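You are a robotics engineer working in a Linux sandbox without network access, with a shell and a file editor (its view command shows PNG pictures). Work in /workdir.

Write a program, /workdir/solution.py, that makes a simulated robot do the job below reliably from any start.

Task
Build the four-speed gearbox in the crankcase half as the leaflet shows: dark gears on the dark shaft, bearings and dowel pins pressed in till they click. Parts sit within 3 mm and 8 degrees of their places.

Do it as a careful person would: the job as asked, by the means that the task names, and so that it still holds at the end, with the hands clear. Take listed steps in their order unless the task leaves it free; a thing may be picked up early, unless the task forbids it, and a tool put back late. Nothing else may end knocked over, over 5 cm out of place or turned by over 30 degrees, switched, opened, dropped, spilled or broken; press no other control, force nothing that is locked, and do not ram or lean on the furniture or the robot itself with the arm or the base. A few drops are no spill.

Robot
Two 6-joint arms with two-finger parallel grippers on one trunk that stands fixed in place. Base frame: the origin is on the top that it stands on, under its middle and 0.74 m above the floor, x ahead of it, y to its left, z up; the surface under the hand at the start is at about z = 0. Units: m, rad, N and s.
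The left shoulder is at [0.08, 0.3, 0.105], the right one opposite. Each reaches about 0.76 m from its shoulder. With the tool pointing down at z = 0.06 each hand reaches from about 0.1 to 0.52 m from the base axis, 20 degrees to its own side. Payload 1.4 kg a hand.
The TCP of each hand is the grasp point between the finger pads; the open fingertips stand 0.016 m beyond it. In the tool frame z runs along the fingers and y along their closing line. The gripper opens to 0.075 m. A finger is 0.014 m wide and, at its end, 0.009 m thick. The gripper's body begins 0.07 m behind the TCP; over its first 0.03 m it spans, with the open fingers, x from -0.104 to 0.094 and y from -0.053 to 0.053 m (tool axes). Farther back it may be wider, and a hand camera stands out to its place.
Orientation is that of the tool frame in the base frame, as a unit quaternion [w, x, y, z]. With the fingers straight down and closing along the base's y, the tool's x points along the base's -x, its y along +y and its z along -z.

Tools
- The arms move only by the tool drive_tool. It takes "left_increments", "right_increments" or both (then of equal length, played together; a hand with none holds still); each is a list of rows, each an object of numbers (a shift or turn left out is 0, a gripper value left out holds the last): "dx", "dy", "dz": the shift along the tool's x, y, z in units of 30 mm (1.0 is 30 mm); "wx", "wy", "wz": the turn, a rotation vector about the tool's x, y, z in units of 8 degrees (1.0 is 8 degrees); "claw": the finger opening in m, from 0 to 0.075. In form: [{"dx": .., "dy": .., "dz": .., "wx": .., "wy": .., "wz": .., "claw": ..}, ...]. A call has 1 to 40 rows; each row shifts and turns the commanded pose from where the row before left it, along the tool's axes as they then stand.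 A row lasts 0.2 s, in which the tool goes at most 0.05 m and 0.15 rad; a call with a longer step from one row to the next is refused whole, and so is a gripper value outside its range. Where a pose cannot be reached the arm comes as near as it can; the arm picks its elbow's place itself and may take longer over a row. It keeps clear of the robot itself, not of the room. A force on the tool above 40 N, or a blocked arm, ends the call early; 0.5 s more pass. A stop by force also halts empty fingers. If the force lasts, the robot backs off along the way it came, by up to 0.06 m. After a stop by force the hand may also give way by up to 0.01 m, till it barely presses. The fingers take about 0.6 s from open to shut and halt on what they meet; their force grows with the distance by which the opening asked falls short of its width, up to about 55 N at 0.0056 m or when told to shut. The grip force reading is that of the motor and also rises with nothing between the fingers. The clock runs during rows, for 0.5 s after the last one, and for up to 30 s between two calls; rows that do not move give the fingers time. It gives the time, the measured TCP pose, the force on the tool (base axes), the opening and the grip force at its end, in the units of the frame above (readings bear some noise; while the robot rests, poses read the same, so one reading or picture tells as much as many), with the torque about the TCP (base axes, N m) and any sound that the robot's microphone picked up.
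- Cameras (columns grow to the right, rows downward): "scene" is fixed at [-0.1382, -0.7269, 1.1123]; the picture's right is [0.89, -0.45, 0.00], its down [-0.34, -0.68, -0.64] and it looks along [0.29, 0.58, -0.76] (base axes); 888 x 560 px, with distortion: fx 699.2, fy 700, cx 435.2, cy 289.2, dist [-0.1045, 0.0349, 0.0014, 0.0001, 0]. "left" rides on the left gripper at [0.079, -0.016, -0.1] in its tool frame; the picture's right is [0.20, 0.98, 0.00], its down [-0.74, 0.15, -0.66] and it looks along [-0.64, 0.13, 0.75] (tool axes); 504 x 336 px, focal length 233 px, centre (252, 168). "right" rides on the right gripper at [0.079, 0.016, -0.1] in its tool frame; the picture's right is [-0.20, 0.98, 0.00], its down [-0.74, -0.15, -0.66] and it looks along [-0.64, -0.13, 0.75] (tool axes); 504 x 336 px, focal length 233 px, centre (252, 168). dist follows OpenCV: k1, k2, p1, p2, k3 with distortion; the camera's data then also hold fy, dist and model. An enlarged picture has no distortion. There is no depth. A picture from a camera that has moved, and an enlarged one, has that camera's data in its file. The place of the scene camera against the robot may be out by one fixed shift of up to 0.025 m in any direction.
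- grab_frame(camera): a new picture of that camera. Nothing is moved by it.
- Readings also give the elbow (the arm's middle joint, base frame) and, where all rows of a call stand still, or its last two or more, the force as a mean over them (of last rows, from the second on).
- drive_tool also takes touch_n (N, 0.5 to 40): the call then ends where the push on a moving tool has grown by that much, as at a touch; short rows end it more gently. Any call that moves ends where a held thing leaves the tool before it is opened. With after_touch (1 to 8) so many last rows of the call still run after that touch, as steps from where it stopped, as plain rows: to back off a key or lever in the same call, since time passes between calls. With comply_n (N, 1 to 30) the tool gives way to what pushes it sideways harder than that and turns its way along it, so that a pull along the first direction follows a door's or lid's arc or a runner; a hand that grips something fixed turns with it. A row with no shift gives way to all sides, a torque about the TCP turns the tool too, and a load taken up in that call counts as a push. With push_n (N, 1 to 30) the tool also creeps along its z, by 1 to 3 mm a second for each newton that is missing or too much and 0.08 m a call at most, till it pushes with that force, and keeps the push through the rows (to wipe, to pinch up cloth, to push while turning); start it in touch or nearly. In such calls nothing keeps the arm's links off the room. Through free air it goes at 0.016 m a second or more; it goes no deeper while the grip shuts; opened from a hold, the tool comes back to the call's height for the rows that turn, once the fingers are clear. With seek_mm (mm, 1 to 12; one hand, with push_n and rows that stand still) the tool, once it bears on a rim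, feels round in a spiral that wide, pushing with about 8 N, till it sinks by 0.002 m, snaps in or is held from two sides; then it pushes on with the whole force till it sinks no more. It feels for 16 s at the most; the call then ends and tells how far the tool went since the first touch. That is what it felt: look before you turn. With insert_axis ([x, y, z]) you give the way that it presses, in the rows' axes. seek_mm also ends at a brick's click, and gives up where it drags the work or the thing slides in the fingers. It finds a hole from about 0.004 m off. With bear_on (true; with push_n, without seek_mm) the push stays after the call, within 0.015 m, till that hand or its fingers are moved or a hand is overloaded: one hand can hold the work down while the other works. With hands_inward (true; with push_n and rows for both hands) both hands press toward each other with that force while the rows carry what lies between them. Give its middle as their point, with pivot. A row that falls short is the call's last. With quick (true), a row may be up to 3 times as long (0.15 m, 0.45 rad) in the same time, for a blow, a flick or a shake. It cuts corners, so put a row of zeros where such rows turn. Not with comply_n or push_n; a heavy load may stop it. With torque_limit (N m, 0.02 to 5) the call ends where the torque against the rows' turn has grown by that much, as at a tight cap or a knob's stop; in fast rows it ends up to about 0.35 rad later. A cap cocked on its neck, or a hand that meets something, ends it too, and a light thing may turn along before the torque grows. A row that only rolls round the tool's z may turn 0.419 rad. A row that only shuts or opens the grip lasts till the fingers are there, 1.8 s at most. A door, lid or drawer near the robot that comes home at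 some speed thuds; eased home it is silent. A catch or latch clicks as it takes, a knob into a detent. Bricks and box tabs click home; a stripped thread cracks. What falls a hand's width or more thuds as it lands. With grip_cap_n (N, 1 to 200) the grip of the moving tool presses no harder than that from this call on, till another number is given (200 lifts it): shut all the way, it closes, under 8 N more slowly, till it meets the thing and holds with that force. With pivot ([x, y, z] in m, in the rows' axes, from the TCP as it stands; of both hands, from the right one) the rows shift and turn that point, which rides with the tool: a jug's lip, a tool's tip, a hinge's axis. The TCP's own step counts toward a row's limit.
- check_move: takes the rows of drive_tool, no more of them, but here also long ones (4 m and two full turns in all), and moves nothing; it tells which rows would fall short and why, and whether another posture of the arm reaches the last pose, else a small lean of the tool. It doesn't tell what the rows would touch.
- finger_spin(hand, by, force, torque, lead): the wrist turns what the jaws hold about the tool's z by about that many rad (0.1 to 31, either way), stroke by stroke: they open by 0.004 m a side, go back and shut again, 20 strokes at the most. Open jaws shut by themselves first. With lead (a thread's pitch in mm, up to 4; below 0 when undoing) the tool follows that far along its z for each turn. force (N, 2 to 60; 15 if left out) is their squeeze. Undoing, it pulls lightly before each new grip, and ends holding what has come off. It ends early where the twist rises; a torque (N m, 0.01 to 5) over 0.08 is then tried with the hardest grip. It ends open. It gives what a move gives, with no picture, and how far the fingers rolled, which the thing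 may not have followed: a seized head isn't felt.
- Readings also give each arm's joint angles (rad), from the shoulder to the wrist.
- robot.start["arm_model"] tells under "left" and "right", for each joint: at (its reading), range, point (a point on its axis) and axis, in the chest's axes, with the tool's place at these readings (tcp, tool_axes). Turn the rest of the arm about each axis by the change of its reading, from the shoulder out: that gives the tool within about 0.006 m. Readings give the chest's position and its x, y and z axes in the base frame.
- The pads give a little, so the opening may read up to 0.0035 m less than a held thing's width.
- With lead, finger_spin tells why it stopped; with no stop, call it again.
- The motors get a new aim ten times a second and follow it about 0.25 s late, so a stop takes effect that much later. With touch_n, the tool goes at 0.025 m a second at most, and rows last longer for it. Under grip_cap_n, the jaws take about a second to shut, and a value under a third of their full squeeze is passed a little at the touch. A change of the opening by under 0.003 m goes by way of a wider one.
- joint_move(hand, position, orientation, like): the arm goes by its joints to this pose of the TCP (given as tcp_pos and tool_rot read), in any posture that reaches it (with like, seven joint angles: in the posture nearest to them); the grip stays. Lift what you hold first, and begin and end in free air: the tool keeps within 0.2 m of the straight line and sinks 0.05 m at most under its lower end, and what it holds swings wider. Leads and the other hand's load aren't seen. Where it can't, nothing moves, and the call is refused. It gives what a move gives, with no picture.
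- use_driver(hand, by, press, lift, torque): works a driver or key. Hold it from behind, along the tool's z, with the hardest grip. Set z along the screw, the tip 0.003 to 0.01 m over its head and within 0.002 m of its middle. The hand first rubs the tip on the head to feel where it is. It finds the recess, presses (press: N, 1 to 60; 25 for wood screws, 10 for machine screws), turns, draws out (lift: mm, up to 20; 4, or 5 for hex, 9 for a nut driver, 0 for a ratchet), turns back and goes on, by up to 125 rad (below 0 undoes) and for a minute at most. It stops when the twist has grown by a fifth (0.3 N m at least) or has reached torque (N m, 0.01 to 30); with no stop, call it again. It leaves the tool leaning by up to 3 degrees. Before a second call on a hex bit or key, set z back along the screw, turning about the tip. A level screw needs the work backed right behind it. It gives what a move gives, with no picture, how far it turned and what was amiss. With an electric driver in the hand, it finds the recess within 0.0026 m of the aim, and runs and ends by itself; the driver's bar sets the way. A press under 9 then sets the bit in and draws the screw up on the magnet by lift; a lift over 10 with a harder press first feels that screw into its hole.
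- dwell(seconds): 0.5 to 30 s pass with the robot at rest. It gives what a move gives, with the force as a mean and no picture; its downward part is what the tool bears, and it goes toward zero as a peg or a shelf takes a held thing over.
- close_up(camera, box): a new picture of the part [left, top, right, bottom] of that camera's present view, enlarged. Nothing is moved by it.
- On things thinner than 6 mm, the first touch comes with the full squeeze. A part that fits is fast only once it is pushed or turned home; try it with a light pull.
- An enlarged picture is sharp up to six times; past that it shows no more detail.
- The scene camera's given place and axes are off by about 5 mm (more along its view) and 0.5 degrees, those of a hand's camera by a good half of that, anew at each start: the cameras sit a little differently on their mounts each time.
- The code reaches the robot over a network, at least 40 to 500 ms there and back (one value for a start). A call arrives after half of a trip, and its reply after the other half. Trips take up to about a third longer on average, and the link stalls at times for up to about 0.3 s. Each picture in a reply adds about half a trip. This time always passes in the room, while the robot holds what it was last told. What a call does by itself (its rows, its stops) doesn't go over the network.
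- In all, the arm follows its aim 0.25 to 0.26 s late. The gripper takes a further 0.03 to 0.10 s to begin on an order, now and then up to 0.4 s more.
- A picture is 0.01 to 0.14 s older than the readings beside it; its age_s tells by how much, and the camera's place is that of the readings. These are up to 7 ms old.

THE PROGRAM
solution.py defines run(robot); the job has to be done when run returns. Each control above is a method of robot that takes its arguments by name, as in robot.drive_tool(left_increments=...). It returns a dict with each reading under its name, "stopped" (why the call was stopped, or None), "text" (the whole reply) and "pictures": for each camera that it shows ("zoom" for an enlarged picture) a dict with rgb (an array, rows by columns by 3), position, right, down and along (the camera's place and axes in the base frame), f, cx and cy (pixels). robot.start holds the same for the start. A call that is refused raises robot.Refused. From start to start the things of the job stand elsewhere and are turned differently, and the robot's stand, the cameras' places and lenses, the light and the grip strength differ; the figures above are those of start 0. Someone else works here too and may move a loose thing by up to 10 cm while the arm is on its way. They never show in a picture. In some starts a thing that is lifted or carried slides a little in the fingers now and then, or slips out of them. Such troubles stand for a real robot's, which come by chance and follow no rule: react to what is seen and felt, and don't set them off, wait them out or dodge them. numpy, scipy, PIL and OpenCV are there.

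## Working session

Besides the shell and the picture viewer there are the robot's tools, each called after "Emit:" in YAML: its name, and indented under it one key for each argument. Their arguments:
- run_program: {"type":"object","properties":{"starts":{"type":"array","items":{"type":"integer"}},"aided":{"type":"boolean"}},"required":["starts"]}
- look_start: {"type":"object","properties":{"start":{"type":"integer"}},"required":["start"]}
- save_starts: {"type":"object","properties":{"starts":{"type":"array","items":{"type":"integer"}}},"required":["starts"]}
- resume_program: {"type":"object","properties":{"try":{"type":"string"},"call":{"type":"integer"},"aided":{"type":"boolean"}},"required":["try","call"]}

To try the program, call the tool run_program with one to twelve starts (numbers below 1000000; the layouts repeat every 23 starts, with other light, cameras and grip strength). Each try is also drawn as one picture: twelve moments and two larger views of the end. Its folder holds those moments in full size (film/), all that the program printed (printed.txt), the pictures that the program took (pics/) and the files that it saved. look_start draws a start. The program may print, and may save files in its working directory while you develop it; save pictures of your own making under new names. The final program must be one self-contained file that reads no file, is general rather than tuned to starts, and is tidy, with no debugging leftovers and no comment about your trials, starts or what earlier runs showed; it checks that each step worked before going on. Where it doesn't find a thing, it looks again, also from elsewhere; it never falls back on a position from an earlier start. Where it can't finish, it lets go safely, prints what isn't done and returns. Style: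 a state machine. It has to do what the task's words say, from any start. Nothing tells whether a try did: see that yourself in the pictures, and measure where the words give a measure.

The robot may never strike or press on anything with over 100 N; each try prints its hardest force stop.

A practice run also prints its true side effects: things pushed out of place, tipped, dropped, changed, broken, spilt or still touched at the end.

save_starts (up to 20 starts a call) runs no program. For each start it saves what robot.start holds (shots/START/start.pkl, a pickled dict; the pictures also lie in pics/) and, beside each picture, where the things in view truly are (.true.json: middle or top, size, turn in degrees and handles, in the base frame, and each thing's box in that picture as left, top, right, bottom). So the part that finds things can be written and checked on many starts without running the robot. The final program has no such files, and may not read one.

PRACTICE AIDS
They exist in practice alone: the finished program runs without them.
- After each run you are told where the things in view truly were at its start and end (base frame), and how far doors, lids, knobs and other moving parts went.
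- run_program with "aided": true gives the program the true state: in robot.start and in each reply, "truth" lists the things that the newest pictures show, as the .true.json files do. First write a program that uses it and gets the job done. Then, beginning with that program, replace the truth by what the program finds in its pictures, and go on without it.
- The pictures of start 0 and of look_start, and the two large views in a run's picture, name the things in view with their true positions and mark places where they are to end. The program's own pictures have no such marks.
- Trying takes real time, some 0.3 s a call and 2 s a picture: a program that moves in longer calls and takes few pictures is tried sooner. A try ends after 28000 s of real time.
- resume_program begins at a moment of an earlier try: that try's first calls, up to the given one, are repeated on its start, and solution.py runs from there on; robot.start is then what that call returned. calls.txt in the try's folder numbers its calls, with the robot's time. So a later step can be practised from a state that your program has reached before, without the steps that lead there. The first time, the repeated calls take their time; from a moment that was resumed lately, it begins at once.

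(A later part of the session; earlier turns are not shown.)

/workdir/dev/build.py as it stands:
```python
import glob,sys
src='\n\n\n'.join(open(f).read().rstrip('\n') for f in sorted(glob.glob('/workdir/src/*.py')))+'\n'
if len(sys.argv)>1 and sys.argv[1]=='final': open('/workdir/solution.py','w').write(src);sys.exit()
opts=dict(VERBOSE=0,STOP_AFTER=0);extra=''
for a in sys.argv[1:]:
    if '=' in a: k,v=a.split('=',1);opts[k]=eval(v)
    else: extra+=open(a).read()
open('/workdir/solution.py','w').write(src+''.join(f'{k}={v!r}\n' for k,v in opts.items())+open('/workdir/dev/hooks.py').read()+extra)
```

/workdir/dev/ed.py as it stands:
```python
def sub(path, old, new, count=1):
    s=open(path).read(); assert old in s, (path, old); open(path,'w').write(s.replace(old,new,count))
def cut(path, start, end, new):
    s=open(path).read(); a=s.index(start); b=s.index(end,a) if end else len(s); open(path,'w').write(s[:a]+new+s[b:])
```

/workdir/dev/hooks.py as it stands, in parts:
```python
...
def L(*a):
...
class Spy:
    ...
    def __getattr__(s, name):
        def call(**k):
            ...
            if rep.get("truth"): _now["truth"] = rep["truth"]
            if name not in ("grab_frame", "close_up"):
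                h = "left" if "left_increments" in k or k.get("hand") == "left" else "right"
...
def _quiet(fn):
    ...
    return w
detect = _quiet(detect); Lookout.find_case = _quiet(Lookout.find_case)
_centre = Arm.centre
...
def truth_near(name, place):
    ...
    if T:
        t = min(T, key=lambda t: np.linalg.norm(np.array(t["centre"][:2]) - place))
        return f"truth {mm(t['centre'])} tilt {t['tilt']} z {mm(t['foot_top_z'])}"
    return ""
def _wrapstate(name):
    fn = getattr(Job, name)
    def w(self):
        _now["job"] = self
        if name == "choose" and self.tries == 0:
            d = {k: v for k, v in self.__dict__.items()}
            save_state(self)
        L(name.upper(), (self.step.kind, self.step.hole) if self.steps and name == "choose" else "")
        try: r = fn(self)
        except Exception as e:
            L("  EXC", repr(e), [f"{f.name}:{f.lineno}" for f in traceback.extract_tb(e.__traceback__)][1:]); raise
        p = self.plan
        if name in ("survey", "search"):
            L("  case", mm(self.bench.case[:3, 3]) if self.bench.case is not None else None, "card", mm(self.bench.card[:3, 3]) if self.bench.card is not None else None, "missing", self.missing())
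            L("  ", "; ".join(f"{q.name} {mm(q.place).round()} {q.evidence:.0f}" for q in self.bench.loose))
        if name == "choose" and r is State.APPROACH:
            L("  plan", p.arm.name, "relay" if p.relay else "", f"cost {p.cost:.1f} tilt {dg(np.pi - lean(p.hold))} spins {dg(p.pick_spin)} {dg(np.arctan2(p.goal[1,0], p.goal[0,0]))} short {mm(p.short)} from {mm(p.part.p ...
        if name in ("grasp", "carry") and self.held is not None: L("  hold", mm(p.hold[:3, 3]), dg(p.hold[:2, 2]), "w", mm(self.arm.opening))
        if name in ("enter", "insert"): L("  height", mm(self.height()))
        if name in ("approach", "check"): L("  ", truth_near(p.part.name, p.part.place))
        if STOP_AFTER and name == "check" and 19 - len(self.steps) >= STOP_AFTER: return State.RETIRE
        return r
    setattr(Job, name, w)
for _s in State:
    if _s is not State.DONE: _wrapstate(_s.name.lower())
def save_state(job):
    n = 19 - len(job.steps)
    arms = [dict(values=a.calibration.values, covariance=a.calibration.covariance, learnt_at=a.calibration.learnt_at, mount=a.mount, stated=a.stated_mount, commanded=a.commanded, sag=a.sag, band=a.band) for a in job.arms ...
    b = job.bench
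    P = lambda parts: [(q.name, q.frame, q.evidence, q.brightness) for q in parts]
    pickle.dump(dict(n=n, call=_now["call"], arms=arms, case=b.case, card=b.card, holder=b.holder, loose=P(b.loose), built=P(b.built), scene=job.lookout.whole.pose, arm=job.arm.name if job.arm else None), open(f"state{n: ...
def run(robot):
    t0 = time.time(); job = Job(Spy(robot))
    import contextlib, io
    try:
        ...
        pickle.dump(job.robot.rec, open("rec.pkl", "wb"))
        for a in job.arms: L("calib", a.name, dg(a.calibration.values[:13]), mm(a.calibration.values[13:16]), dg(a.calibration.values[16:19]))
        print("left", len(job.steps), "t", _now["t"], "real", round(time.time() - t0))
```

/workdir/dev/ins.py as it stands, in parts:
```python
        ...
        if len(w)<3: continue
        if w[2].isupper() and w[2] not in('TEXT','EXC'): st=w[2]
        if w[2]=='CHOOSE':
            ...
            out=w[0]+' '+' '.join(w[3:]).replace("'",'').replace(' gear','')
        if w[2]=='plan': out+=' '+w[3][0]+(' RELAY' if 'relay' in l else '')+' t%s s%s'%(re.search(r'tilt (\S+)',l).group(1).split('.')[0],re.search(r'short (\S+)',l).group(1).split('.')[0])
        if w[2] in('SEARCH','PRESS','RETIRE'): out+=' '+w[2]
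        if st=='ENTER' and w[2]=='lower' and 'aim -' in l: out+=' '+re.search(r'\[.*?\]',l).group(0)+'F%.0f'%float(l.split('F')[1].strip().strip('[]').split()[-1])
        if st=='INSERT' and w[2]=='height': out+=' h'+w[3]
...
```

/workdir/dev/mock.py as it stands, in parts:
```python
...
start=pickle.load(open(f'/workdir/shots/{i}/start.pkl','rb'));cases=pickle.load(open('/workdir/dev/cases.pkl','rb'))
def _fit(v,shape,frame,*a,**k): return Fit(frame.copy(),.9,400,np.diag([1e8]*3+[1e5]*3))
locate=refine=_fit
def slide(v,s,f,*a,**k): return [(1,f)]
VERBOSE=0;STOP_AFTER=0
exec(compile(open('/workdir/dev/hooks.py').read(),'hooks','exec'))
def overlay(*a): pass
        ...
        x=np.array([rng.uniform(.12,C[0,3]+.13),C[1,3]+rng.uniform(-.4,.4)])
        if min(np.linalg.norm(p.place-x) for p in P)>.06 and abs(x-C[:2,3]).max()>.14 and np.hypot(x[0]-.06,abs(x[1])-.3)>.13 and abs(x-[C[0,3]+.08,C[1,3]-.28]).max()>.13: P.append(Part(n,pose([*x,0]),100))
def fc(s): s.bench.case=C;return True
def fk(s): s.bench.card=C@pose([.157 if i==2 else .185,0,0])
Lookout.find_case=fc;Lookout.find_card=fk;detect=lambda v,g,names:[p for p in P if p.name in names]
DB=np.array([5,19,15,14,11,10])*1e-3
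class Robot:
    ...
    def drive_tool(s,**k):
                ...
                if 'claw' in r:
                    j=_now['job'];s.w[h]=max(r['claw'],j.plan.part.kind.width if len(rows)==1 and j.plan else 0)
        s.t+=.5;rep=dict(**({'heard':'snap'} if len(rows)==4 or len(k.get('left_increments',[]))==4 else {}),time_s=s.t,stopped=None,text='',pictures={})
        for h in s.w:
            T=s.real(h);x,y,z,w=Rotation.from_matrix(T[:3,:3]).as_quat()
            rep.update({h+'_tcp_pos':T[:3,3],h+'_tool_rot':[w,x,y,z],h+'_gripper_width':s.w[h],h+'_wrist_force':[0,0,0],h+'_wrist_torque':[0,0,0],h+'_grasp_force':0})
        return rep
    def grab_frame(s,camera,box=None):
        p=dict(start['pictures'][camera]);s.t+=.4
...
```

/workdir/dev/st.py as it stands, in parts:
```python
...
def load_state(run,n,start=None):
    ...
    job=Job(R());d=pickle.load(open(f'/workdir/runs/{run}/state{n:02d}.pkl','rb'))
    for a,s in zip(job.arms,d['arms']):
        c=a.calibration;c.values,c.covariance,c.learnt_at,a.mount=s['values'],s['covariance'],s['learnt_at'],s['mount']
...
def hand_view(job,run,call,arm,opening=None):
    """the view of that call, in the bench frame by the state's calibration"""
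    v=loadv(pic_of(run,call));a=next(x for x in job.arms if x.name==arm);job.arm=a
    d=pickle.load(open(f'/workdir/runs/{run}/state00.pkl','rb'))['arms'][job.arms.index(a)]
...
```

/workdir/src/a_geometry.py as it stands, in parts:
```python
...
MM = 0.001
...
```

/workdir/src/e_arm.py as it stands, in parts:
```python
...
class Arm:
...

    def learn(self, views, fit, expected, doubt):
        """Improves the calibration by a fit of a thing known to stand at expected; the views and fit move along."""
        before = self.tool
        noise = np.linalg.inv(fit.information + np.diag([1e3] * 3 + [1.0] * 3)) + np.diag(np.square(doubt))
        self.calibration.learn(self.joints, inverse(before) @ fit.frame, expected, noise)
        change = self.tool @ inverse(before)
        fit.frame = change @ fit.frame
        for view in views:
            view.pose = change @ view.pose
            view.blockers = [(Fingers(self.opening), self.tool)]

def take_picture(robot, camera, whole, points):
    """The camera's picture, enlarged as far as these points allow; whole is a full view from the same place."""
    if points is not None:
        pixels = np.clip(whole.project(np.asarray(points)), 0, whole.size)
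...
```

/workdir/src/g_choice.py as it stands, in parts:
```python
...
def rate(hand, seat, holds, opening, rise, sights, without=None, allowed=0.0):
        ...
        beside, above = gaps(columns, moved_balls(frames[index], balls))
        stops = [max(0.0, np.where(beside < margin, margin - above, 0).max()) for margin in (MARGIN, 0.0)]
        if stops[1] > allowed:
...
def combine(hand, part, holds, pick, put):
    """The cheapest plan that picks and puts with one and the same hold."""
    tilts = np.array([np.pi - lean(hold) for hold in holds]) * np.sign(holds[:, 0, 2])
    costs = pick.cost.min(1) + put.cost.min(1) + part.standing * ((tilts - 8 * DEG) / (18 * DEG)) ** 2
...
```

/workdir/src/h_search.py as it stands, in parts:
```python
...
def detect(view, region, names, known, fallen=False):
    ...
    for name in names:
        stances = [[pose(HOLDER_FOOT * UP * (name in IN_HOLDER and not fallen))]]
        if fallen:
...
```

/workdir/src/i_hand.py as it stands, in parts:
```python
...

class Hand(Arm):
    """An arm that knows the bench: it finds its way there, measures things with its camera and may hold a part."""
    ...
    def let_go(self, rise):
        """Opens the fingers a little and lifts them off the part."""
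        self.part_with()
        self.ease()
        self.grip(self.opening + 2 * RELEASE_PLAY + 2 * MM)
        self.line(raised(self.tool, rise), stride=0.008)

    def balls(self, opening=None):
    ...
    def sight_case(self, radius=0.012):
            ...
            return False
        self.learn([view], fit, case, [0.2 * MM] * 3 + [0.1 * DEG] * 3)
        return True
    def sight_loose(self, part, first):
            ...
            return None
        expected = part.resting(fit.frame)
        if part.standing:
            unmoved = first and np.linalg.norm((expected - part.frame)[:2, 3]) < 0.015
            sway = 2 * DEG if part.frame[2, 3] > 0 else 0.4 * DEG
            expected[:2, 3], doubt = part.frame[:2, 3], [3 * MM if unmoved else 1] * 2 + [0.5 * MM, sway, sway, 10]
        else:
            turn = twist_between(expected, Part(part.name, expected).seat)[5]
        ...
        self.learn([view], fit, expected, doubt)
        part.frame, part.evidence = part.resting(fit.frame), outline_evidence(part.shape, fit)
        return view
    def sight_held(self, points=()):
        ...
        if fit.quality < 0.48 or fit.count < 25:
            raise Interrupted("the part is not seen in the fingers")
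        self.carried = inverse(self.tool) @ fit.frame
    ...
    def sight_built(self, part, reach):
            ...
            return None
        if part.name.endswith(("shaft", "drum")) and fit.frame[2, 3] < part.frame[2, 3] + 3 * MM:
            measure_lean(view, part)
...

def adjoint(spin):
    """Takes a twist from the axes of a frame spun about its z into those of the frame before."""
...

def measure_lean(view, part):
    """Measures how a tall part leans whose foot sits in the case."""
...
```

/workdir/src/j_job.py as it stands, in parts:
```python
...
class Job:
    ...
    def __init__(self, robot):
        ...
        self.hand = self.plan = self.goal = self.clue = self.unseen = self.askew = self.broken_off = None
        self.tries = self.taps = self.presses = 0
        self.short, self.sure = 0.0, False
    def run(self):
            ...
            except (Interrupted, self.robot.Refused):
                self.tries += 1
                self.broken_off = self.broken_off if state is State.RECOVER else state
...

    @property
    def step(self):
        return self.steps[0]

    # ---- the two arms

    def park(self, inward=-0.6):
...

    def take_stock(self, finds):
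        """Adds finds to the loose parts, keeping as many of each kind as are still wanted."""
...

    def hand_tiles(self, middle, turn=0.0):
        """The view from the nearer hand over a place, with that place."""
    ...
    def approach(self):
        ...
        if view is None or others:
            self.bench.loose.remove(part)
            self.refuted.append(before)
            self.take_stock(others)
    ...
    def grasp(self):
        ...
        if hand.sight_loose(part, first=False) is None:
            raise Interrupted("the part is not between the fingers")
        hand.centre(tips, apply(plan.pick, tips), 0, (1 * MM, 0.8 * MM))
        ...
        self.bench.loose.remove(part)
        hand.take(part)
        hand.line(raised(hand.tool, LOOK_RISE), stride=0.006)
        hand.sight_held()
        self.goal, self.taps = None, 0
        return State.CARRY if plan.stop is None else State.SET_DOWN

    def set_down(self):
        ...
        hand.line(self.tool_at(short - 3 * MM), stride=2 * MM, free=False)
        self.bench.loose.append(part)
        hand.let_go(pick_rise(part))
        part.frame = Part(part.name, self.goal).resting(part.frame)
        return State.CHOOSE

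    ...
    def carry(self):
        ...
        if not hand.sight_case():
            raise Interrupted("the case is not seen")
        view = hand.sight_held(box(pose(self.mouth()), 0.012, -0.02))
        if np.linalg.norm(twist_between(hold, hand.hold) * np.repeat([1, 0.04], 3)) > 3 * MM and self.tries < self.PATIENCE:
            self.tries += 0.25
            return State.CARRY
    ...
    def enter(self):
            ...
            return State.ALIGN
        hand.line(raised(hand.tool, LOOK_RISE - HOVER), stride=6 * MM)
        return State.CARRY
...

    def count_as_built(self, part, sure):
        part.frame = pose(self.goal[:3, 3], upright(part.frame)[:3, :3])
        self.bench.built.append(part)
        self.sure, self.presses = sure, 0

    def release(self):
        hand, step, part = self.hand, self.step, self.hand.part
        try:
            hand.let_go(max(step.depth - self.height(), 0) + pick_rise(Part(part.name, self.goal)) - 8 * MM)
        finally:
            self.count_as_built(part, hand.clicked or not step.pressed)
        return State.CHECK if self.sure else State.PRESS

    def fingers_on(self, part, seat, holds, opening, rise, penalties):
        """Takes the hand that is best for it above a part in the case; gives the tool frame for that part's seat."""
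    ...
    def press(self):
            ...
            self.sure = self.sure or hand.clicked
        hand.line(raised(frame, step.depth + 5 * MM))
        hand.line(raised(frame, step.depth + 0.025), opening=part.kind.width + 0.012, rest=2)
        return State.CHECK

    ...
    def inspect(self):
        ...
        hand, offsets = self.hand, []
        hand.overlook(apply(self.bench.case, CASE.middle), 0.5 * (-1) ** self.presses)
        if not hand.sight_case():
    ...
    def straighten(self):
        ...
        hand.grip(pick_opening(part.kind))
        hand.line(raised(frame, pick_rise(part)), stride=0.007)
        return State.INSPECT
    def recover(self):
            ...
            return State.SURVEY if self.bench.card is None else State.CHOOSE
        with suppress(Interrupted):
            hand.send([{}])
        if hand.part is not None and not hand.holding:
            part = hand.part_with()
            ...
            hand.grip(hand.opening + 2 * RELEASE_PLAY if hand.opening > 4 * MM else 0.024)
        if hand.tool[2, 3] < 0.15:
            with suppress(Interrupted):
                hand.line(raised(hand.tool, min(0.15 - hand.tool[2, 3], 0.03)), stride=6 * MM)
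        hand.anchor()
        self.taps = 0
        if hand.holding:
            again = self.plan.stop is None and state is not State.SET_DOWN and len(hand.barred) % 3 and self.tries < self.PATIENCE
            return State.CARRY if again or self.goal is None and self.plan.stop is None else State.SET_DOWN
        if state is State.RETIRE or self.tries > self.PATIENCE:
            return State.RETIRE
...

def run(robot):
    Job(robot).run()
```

```bash
cd /workdir; python3 - <<'E'
import sys; sys.path.insert(0,'dev')
from ed import *
p='src/e_arm.py'
sub(p,'''known to stand at expected; the views and fit move along."""
        before = self.tool
        noise = np.linalg.inv(fit.information + np.diag([1e3] * 3 + [1.0] * 3)) + np.diag(np.square(doubt))
''','''known to be at expected, give or take doubt along and about
        the bench's axes. The view and the fit move along."""
        before, axes = self.tool, np.kron(np.eye(2), expected[:3, :3])
        noise = np.linalg.inv(fit.information + np.diag([1e3] * 3 + [1.0] * 3)) + axes.T @ np.diag(np.square(doubt)) @ axes
''')
sub(p,'def learn(self, views, fit,','def learn(self, view, fit,')
cut(p,'        for view in views:\n            view.pose = change','\n\ndef take_picture','''        view.pose, view.blockers[0] = change @ view.pose, (Fingers(self.opening), self.tool)
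''')
p='src/i_hand.py'
sub(p,'self.learn([view], fit, case','self.learn(view, fit, case')
cut(p,'        expected = part.resting(fit.frame)\n','        part.frame, part.evidence =','''        expected = part.resting(fit.frame)
        unmoved = first and part.standing and np.linalg.norm((expected - part.frame)[:2, 3]) < 0.015
        sway = 10 if not part.standing else 2 * DEG if part.frame[2, 3] > 0 else 0.4 * DEG
        expected[:2, 3] = part.frame[:2, 3]
        self.learn(view, fit, expected, [3 * MM if unmoved else 1] * 2 + [0.5 * MM, sway, sway, 10])
''')
cut(p,'def adjoint(','def measure_lean','')
sub(p,'part.name.endswith(("shaft", "drum"))','part.shape.height > 0.05')
sub(p,'''        self.part_with()
        self.ease()''','''        self.ease()''')
sub(p,'lifts them off the part.','lifts them off what they held.')
p='src/g_choice.py'
sub(p,'np.where(beside < margin, margin - above, 0)','np.where(beside < margin, MARGIN - above, 0)')
sub(p,'''np.array([np.pi - lean(hold) for hold in holds]) * np.sign(holds[:, 0, 2])''','np.arctan2(-holds[:, 0, 2], -holds[:, 2, 2])')
sub('src/h_search.py','(name in IN_HOLDER and not fallen)','(name in IN_HOLDER)')
p='src/j_job.py'
cut(p,'    def take_stock(','    def hand_tiles(','''    def doubted(self, find):
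        """Whether closer looks have twice refuted such a find."""
        return sum(find.name == part.name and np.linalg.norm(find.place - part.place) < 0.01 for part in self.refuted) > 1

    def take_stock(self, finds):
        """Adds finds to the loose parts, keeping as many of each kind as are still wanted."""
        bench, finds = self.bench, [find for find in finds if not self.doubted(find)]
        if all(name in self.missing() for name in IN_HOLDER):
            pair = paired([find for find in finds if find.in_holder])
            finds = [find for find in finds if not find.in_holder] + pair
            if pair:
                along = about(2, heading(pair[1].place - pair[0].place))
                bench.holder = pose(pair[0].place) @ along @ pose([0.082, -0.012, 0])
        finds = [find for find in finds if not any(
            part.in_holder and np.linalg.norm(find.place - part.place) < 0.02 for part in bench.loose)]
        parts = distinct(bench.loose + finds)
        bench.loose = [part for name in KINDS
                       for part in [part for part in parts if part.name == name][:self.wanted().count(name)]]

''')
sub(p,'''            self.bench.loose.remove(part)
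            self.refuted''','''            self.bench.loose = [other for other in self.bench.loose
                                if other is not part and not (part.in_holder and other.in_holder)]
            self.refuted''')
sub(p,'''        hand.take(part)
        hand.line(raised(hand.tool, LOOK_RISE), stride=0.006)
        hand.sight_held()
        self.goal, self.taps = None, 0
''','''        self.goal, self.taps, self.setbacks = None, 0, 0
        hand.take(part)
        hand.line(raised(hand.tool, LOOK_RISE), stride=0.006)
        hand.sight_held()
''')
sub(p,'self.tries = self.taps = self.presses = 0','self.tries = self.taps = self.setbacks = self.presses = 0')
sub(p,'''        hand.sight_held()
        hand.line(self.tool_at(short + 4''','''        with suppress(Unseen):
            hand.sight_held()
        hand.line(self.tool_at(short + 4''')
sub(p,'''        self.bench.loose.append(part)
        hand.let_go(pick_rise(part))
        part.frame = Part(part.name, self.goal).resting(part.frame)
''','''        part.frame = Part(part.name, self.goal).resting(hand.part_with().frame)
        self.bench.loose.append(part)
        hand.let_go(pick_rise(part))
''')
sub(p,'self.tries += 0.25','self.tries += 1')
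cut(p,'    def release(self):','    def fingers_on(','''    def release(self):
        hand, step, below = self.hand, self.step, max(self.step.depth - self.height(), 0)
        self.count_as_built(hand.part_with(), hand.clicked or not step.pressed)
        hand.let_go(below + pick_rise(self.bench.built[-1]) - 8 * MM)
        return State.CHECK if self.sure else State.PRESS

''')
sub(p,'''    def count_as_built(self, part, sure):
''','''    def count_as_built(self, part, sure):
        """Notes a part as in its place; sure tells that it was felt to go in and, if it is a pressed one, heard."""
''')
sub(p,"0.5 * (-1) ** self.presses","0.5 * (-1) ** (self.presses + self.tries)")
cut(p,'        if hand.holding:\n            again','        if state is State.RETIRE','''        if hand.holding:
            self.setbacks += 1
            return State.CARRY if self.plan.stop is None and self.setbacks < 3 else State.SET_DOWN
''')
s=open(p).read().replace('raise Interrupted("the case is not seen")','raise Unseen("the case")').replace('raise Interrupted("the part is not between the fingers")','raise Unseen("the part between the fingers")');open(p,'w').write(s)
sub('src/i_hand.py','raise Interrupted("the part is not seen in the fingers")','raise Unseen("the part in the fingers")')
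sub('src/i_hand.py','class Hand(Arm):','''class Unseen(Interrupted):
    """A thing is not seen where it should be."""


class Hand(Arm):''')
sub('src/d_parts.py','''    @property
    def place(self):''','''    @property
    def in_holder(self):
        return self.name in IN_HOLDER and self.standing and self.frame[2, 3] > 0

    @property
    def place(self):''')

p='dev/hooks.py'
sub(p,'''detect = _quiet(detect); Lookout.find_case = _quiet(Lookout.find_case)''','''_detect = _quiet(detect); Lookout.find_case = _quiet(Lookout.find_case); Lookout.find_card = _quiet(Lookout.find_card)
def detect(view, region, names, known, fallen=False):
    r = _detect(view, region, names, known, fallen)
    L("  detect", len(names), "; ".join(f"{q.name}{'' if q.standing else ' LYING'} {mm(q.place[:2]).round()} {q.evidence:.0f}" for q in r))
    pickle.dump((view.pose, region[0, 0], region[-1, -1], names), open(f"ov/{_now['call']:04d}_detect.pkl", "wb"))
    return r
_examine = examine
def examine(view, part):
    top = _now["depth"] == 0; r = _quiet(_examine)(view, part)
    if top: L("  rival", r.name, round(r.evidence), "own", round(_now["job"].plan.part.evidence))
    return r
_reaches = Arm.reaches
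def reaches(self, frame):
    r = _reaches(self, frame)
    if not r: L("  REACH", _now["text"])
    return r
Arm.reaches = reaches''')
sub(p,'''            if name not in ("grab_frame", "close_up"):''','''            _now["text"] = rep.get("text")
            if name == "joint_move": x = k["orientation"]; s.cmd[k["hand"]] = pose(k["position"], Rotation.from_quat(x[1:] + x[:1]).as_matrix())
            if name not in ("grab_frame", "close_up", "check_move", "joint_move"):''')
sub(p,'np.array(t["centre"][:2]) - place)','np.array(t["centre"][:2]) - place[:2])')
cut(p,'def _wrapstate(name):','def run(robot):','''def _wrapstate(name):
    fn = getattr(Job, name)
    def w(self):
        _now["job"] = self; n = 19 - len(self.steps)
        if name == "choose" and self.tries == 0: save_state(self)
        L(name.upper(), (self.step.kind, self.step.hole) if self.steps and name == "choose" else "")
        try:
            r = fn(self)
            if name == "grasp" and n in DROP:
                h = self.hand; h.line(raised(h.tool, DROP.pop(n))); L("  TEST DROP"); h.grip(h.opening + 0.012); h.grip(0)
        except Exception as e:
            L("  EXC", repr(e), [f"{f.name}:{f.lineno}" for f in traceback.extract_tb(e.__traceback__)][1:]); raise
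        p, h = self.plan, self.hand
        if name in ("survey", "search"):
            L("  case", mm(self.bench.case[:3, 3]) if self.bench.case is not None else None, "card", mm(self.bench.card[:3, 3]) if self.bench.card is not None else None, "missing", self.missing())
            L("  ", "; ".join(f"{q.name}{'' if q.standing else ' LYING'} {mm(q.place[:2]).round()} {q.evidence:.0f}" for q in self.bench.loose))
        if name == "choose" and self.steps and p is not None and r is not State.SEARCH:
            L("  plan", p.hand.name, f"relay {mm(p.stop.place)} {p.stop.standing}" if p.stop else "", f"cost {p.cost:.1f} tilt {dg(np.arctan2(-p.hold[0, 2], -p.hold[2, 2]))} spin {dg(heading(p.spin[:2, 0]))} from {mm(p.part.place[:2])} {'' if p.part.standing else 'LYING'}")
        if name in ("grasp", "carry") and h.part is not None: L("  hold", mm(h.hold[:3, 3]), dg(h.hold[:2, 2]), "w", mm(h.opening), f"short {mm(self.short)} spin {dg(heading(self.goal[:2, 0]))}" if self.goal is not None else "")
        if name in ("enter", "insert"): L("  height", mm(self.height()))
        if name in ("approach", "check"): L("  ", truth_near(p.part.name, p.part.place))
        if name == "inspect" and self.askew: L("  askew", self.askew[1].name, mm(self.askew[0]))
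        if STOP_AFTER and name == "check" and 19 - len(self.steps) >= STOP_AFTER: return State.RETIRE
        return r
    setattr(Job, name, w)
for _s in State:
    if _s is not State.DONE: _wrapstate(_s.name.lower())
def save_state(job):
    n = 19 - len(job.steps)
    arms = [dict(values=a.calibration.values, covariance=a.calibration.covariance, learnt_at=a.calibration.learnt_at, mount=a.mount, stated=a.stated_mount, commanded=a.commanded, sag=a.sag, band=a.band) for a in job.hands]
    b = job.bench
    P = lambda parts: [(q.name, q.frame, q.evidence, q.brightness) for q in parts]
    pickle.dump(dict(n=n, call=_now["call"], arms=arms, case=b.case, card=b.card, holder=b.holder, loose=P(b.loose), built=P(b.built), scene=job.lookout.whole.pose, arm=job.hand.name if job.hand else None), open(f"state{n:02d}.pkl", "wb"))
''')
sub(p,'for a in job.arms: L("calib", a.name,','for a in job.hands: L("calib", a.name, mm(a.sag), mm(a.band),')
sub('dev/build.py','STOP_AFTER=0)','STOP_AFTER=0,DROP={})')
s=open('dev/st.py').read().replace('job.arms','job.hands').replace('job.arm=a','job.hand=a');open('dev/st.py','w').write(s)
p='dev/mock.py'
sub(p,'STOP_AFTER=0','STOP_AFTER=0;DROP={}')
sub(p,"def fk(s): s.bench.card=C@pose([.157 if i==2 else .185,0,0])","def fk(s): s.bench.card=C@pose([.162 if i==2 else .185,.05*(i==2),0]);return True")
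sub(p,"detect=lambda v,g,names:[p for p in P if p.name in names]","detect=lambda v,g,names,k,fallen=0:[p for p in P if p.name in names];rivals=lambda *a:[]")
sub(p,"np.linalg.norm(p.place-x)","np.linalg.norm(p.place[:2]-x)")
sub(p,"    def grab_frame(","    def check_move(s,**k): return dict(text='every row')\n    def joint_move(s,hand,position,orientation,like): s.T[hand]=s.real(hand);return s.drive_tool(left_increments=[{}])\n    def grab_frame(")
sub(p,"h+'_grasp_force':0}","h+'_grasp_force':0,h+'_joint angles':[0]*7}")
sub(p,"if len(rows)==1 and j.plan else 0)","if len(rows)==1 and j.plan else 0)\n                    s.z=1")
sub(p,"def _fit(v,shape,frame,*a,**k): return Fit(frame.copy()","def _fit(v,shape,frame,*a,**k): return Fit(frame.copy()")
cut('dev/ins.py',"        if w[2]=='plan'","        if st=='ENTER'","""        if w[2]=='plan': out+=' '+w[3][0]+(' RELAY' if 'relay' in l else '')+(' LYING' if 'LYING' in l else '')+' c%s t%s'%(re.search(r'cost (\\S+)',l).group(1).split('.')[0],re.search(r'tilt (\\S+)',l).group(1).split('.')[0])
        if w[2]=='hold' and 'short' in l: out+=' s'+re.search(r'short (\\S+)',l).group(1).split('.')[0]
        if w[2] in('SEARCH','PRESS','RETIRE','SET_DOWN','INSPECT','STRAIGHTEN','REACH'): out+=' '+w[2]
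        if w[2]=='askew': out+=' '+' '.join(w[3:])
""")
sub('dev/ins.py',"('TEXT','EXC')","('TEXT','EXC','TEST','REACH')")
E
for i in 0 2; do (time python3 dev/mock.py $i) 2>&1 | tail -12 & done; wait; grep -h "EXC\|MOCK\|plan" /tmp/mock0/log.txt | cut -c1-150 | head -40
```

```text
left 0 t 632.9000000000017 real 50

real	0m51.527s
user	0m50.674s
sys	0m0.177s
left 0 t 637.4000000000032 real 59

real	1m0.382s
user	0m59.462s
sys	0m0.204s
  12   18.3   plan left  cost 5.7 tilt 5.0 spin -60.0 from [276. -34.] 
  44   53.1   plan left  cost 5.8 tilt 10.0 spin -60.0 from [ 252. -108.] 
  76   89.9   plan left  cost 5.7 tilt 38.0 spin -48.0 from [ 454. -117.] 
 106  128.7   plan right  cost 3.3 tilt 30.0 spin 24.0 from [ 442. -170.] 
 132  162.2   plan left  cost 8.5 tilt 15.0 spin 0.0 from [428. 307.] 
 158  192.7   plan left  cost 0.9 tilt 15.0 spin -96.0 from [128. -43.] 
 181  220.3   plan left  cost 7.4 tilt 20.0 spin 12.0 from [488. 405.] 
 206  252.9   plan left  cost 7.9 tilt 15.0 spin -60.0 from [200.  47.] 
 232  284.4   plan left  cost 6.0 tilt 15.0 spin 24.0 from [314. 418.] 
 257  317.4   plan left  cost 6.0 tilt 10.0 spin -24.0 from [221. 172.] 
 283  349.1   plan left  cost 5.9 tilt -10.0 spin 12.0 from [232. 308.] 
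 309  381.4   plan left  cost 6.4 tilt 10.0 spin 60.0 from [218. 430.] 
 335  413.9   plan left  cost 6.4 tilt 15.0 spin -72.0 from [175. -56.] 
 359  440.8   plan left  cost 8.7 tilt 30.0 spin -72.0 from [ 245. -255.] 
 384  470.6   plan left  cost 5.6 tilt 15.0 spin -72.0 from [ 198. -154.] 
 408  498.3   plan left  cost 6.2 tilt 15.0 spin -108.0 from [ 127. -142.] 
 432  526.8   plan left  cost 2.9 tilt 10.0 spin -12.0 from [491. 189.] 
 456  553.1   plan left  cost 9.2 tilt 20.0 spin 0.0 from [504.  27.] 
 483  584.5   plan right  cost 6.8 tilt 20.0 spin 0.0 from [ 567. -254.] 
 502  606.3   EXC Interrupted('out of reach') ['release:354', 'let_go:42', 'line:105', 'line:255']
```

```bash
cd /workdir; python3 - <<'E'
import sys; sys.path.insert(0,'dev')
from ed import *
p='src/i_hand.py'
sub(p,'''        self.line(raised(self.tool, rise), stride=0.008)
''','''        self.rise(rise)

    def rise(self, way, opening=None):
        """Takes the fingertips straight up."""
        stations = [self.joints, *ascent(self, self.tool, apply(self.tool, TIP * UP)[2] + way, TIP * UP)]
        if np.isnan(stations).any():
            raise Interrupted("out of reach")
        self.follow(paced(self, np.array(stations), np.full(len(stations), 5 * MM)), opening)
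''')
p='src/j_job.py'
sub(p,'''        hand.line(raised(hand.tool, LOOK_RISE), stride=0.006)
''','''        hand.rise(LOOK_RISE)
''')
sub(p,'hand.line(raised(hand.tool, LOOK_RISE - HOVER), stride=6 * MM)','hand.rise(LOOK_RISE - HOVER)')
sub(p,'''        hand.line(raised(frame, step.depth + 5 * MM))
        hand.line(raised(frame, step.depth + 0.025), opening=part.kind.width + 0.012, rest=2)
''','''        hand.rise(step.depth + 5 * MM)
        hand.rise(0.02, pick_opening(part.kind))
''')
sub(p,'hand.line(raised(frame, pick_rise(part)), stride=0.007)','hand.rise(pick_rise(part))')
sub(p,'''        if hand.tool[2, 3] < 0.15:
            with suppress(Interrupted):
                hand.line(raised(hand.tool, min(0.15 - hand.tool[2, 3], 0.03)), stride=6 * MM)
''','''        with suppress(Interrupted):
            hand.rise(0.03)
''')
E
cd dev; cat > x13.py <<'E'
from st import *
import re
for run in sys.argv[1:]:
    L=open(f'/workdir/runs/{run}/log.txt').read().split('\n');n=-1;seen=set()
    for i,l in enumerate(L):
        w=l.split()
        if len(w)>2 and w[2]=='plan': arm=w[3]
        if len(w)>2 and w[2]=='CHECK': n+=1
        if len(w)>2 and w[2]=='APPROACH' and n+1 not in seen:
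            seen.add(n+1);f=next((x for x in L[i:i+4] if ' fit ' in x),None)
            if not f: continue
            call=int(f.split()[0]);name=re.search(r'fit (.*) q',f).group(1)
            if KINDS[name].tall: continue
            job=load_state(run,n+1);v=hand_view(job,run,call,arm,pick_opening(KINDS[name]));h=job.hand;h.look=lambda p:v
            at=np.array(re.search(r'at \[(.*?)\]',f).group(1).split(),float)*MM
            part=min([p for p in job.bench.loose if p.name==name] or [Part(name,pose(at*[1,1,0]))],key=lambda p:np.linalg.norm(p.place-at))
            t=time.time();ok=h.sight_loose(part,True)
            if ok is None: print(run,call,name,'unseen');continue
            R=sorted([examine(v,r) for r in rivals(part,list(KINDS))],key=lambda r:-r.evidence)
            print(run[-1],call,name,f'{part.evidence:.0f}/{examine(v,part).evidence:.0f} vs',[(r.name,round(r.evidence)) for r in R[:2] if r.evidence>0],end=' | ')
    print()
E
python3 x13.py 012_start0 012_start1 012_start2 & python3 x13.py 012_start3 012_start4 012_start6 > /tmp/o2; wait; cat /tmp/o2
```

```text
0 48 bearing 100/128 vs [('spacer ring', 27), ('bronze bush', 20)] | 3 39 bearing 193/190 vs [('spacer ring', 32)] | 3 76 bearing 141/136 vs [('bronze bush', 19), ('spacer ring', 19)] | 3 164 white bright gear 271/270 vs [] | 3 226 red dark gear 72/72 vs [('spacer ring', 31)] | 3 261 red bright gear 274/275 vs [] | 3 287 yellow dark gear 205/205 vs [('yellow bright gear', 54)] | 3 315 yellow bright gear 247/247 vs [('yellow dark gear', 49)] | 3 360 blue dark gear 161/161 vs [('blue bright gear', 44)] | 3 391 blue bright gear 244/244 vs [('blue dark gear', 79)] | 3 420 spacer ring 111/108 vs [] | 3 450 spacer ring 116/117 vs [] | 3 476 bronze bush 126/127 vs [] | 3 504 bronze bush 130/125 vs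 [] | 
4 27 bearing 150/143 vs [('bronze bush', 17)] | 4 58 bearing 129/125 vs [('spacer ring', 26), ('bronze bush', 13)] | 4 202 white bright gear 270/272 vs [] | 4 280 red dark gear 147/147 vs [('spacer ring', 55)] | 4 305 red bright gear 275/275 vs [] | 4 344 yellow dark gear 132/132 vs [('yellow bright gear', 8)] | 4 374 yellow bright gear 250/248 vs [('yellow dark gear', 39)] | 4 402 blue dark gear 228/228 vs [('blue bright gear', 71)] | 4 429 blue bright gear 238/238 vs [('blue dark gear', 78)] | 4 454 spacer ring 114/113 vs [] | 4 478 spacer ring 112/109 vs [] | 4 510 bronze bush 113/116 vs [] | 4 540 bronze bush 100/99 vs [] | 
6 71 bearing 204/205 vs [('spacer ring', 6)] | 6 106 bearing 117/115 vs [] | Traceback (most recent call last):
  File "/workdir/dev/x13.py", line 17, in <module>
    t=time.time();ok=h.sight_loose(part,True)
                     ~~~~~~~~~~~~~^^^^^^^^^^^
  File "/workdir/src/i_hand.py", line 91, in sight_loose
    fit = locate(view, part.shape, part.frame, [*spread, 1], radius, starts=starts)
  File "/workdir/src/c_vision.py", line 222, in locate
    reach = 2.0 * np.clip(round(view.scale(apply(frame, shape.middle)) * shape.grain), 1, 4)
                          ~~~~~^^^^^^^^^^^^^^^^^^^^^^^^^^^^^^^^^^^^^^^^^^^^^^^^^^^^^^
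ValueError: cannot convert float NaN to integer
```

```bash
cd /workdir/dev; sed -i 's/            t=time.time();ok=/            if np.isnan(v.pose).any(): print("NAN",call,arm,pic_of(run,call));continue\n            t=time.time();ok=/' x13.py; python3 x13.py 012_start0 012_start1 2>&1 | tail -5 | cut -c1-1500 & python3 x13.py 012_start2 012_start6 2>&1 | tail -5 | cut -c1-1500 > /tmp/o2; wait; cat /tmp/o2
```

```text
NAN 602 right /workdir/runs/012_start0/pics/524_zoom
012_start0 683 bronze bush unseen
012_start0 754 bronze bush unseen

1 68 bearing 143/137 vs [('spacer ring', 28)] | 1 106 bearing 146/147 vs [('spacer ring', 20), ('bronze bush', 7)] | 
2 31 bearing 134/132 vs [('bronze bush', 17)] | 2 67 bearing 141/140 vs [('spacer ring', 8)] | 2 179 white bright gear 270/270 vs [] | 2 266 red dark gear 134/134 vs [('spacer ring', 64)] | 2 292 red bright gear 292/292 vs [] | 2 322 yellow dark gear 206/207 vs [('yellow bright gear', 36)] | 2 347 yellow bright gear 240/240 vs [('yellow dark gear', 51)] | 2 373 blue dark gear 244/244 vs [('blue bright gear', 81)] | 2 402 blue bright gear 239/239 vs [('blue dark gear', 82)] | 2 428 spacer ring 134/134 vs [] | 2 464 spacer ring 88/89 vs [] | 2 495 bronze bush 108/107 vs [] | 2 524 bronze bush 116/113 vs [] | 
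6 71 bearing 204/205 vs [('spacer ring', 6)] | 6 106 bearing 117/115 vs [] | 
```

```bash
cd /workdir; cat > dev/drops.py <<'E'
import sys,pickle
plan=eval(sys.argv[1]);m={}
for k,v in plan.items(): m[tuple(round(x,3) for x in pickle.load(open(f'/workdir/shots/{k}/start.pkl','rb'))['pictures']['scene']['position'])]=v
open('/workdir/dev/extra.py','w').write(f'''
_run=run
def run(robot):
    DROP.update({m!r}.get(tuple(round(x,3) for x in robot.start["pictures"]["scene"]["position"]),{{}}));_run(robot)
''')
E
python3 dev/drops.py "{5:{2:0.001,5:0.001,17:0.03},8:{3:0.001,14:0.08,16:0.001,18:0.001},9:{0:0.09,2:0.03,5:0.03,7:0.09,16:0.03}}"; cat dev/extra.py; python3 dev/build.py dev/extra.py; python3 dev/mock.py 3; grep -h "EXC\|MOCK" /tmp/mock3/log.txt | head
```

```text
_run=run
def run(robot):
    DROP.update({(np.float64(-0.104), np.float64(-0.349), np.float64(0.936)): {2: 0.001, 5: 0.001, 17: 0.03}, (np.float64(0.081), np.float64(0.384), np.float64(0.908)): {3: 0.001, 14: 0.08, 16: 0.001, 18: 0.001}, (np.float64(-0.397), np.float64(-0.694), np.float64(0.864)): {0: 0.09, 2: 0.03, 5: 0.03, 7: 0.09, 16: 0.03}}.get(tuple(round(x,3) for x in robot.start["pictures"]["scene"]["position"]),{}));_run(robot)
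left 0 t 641.8000000000033 real 48
```

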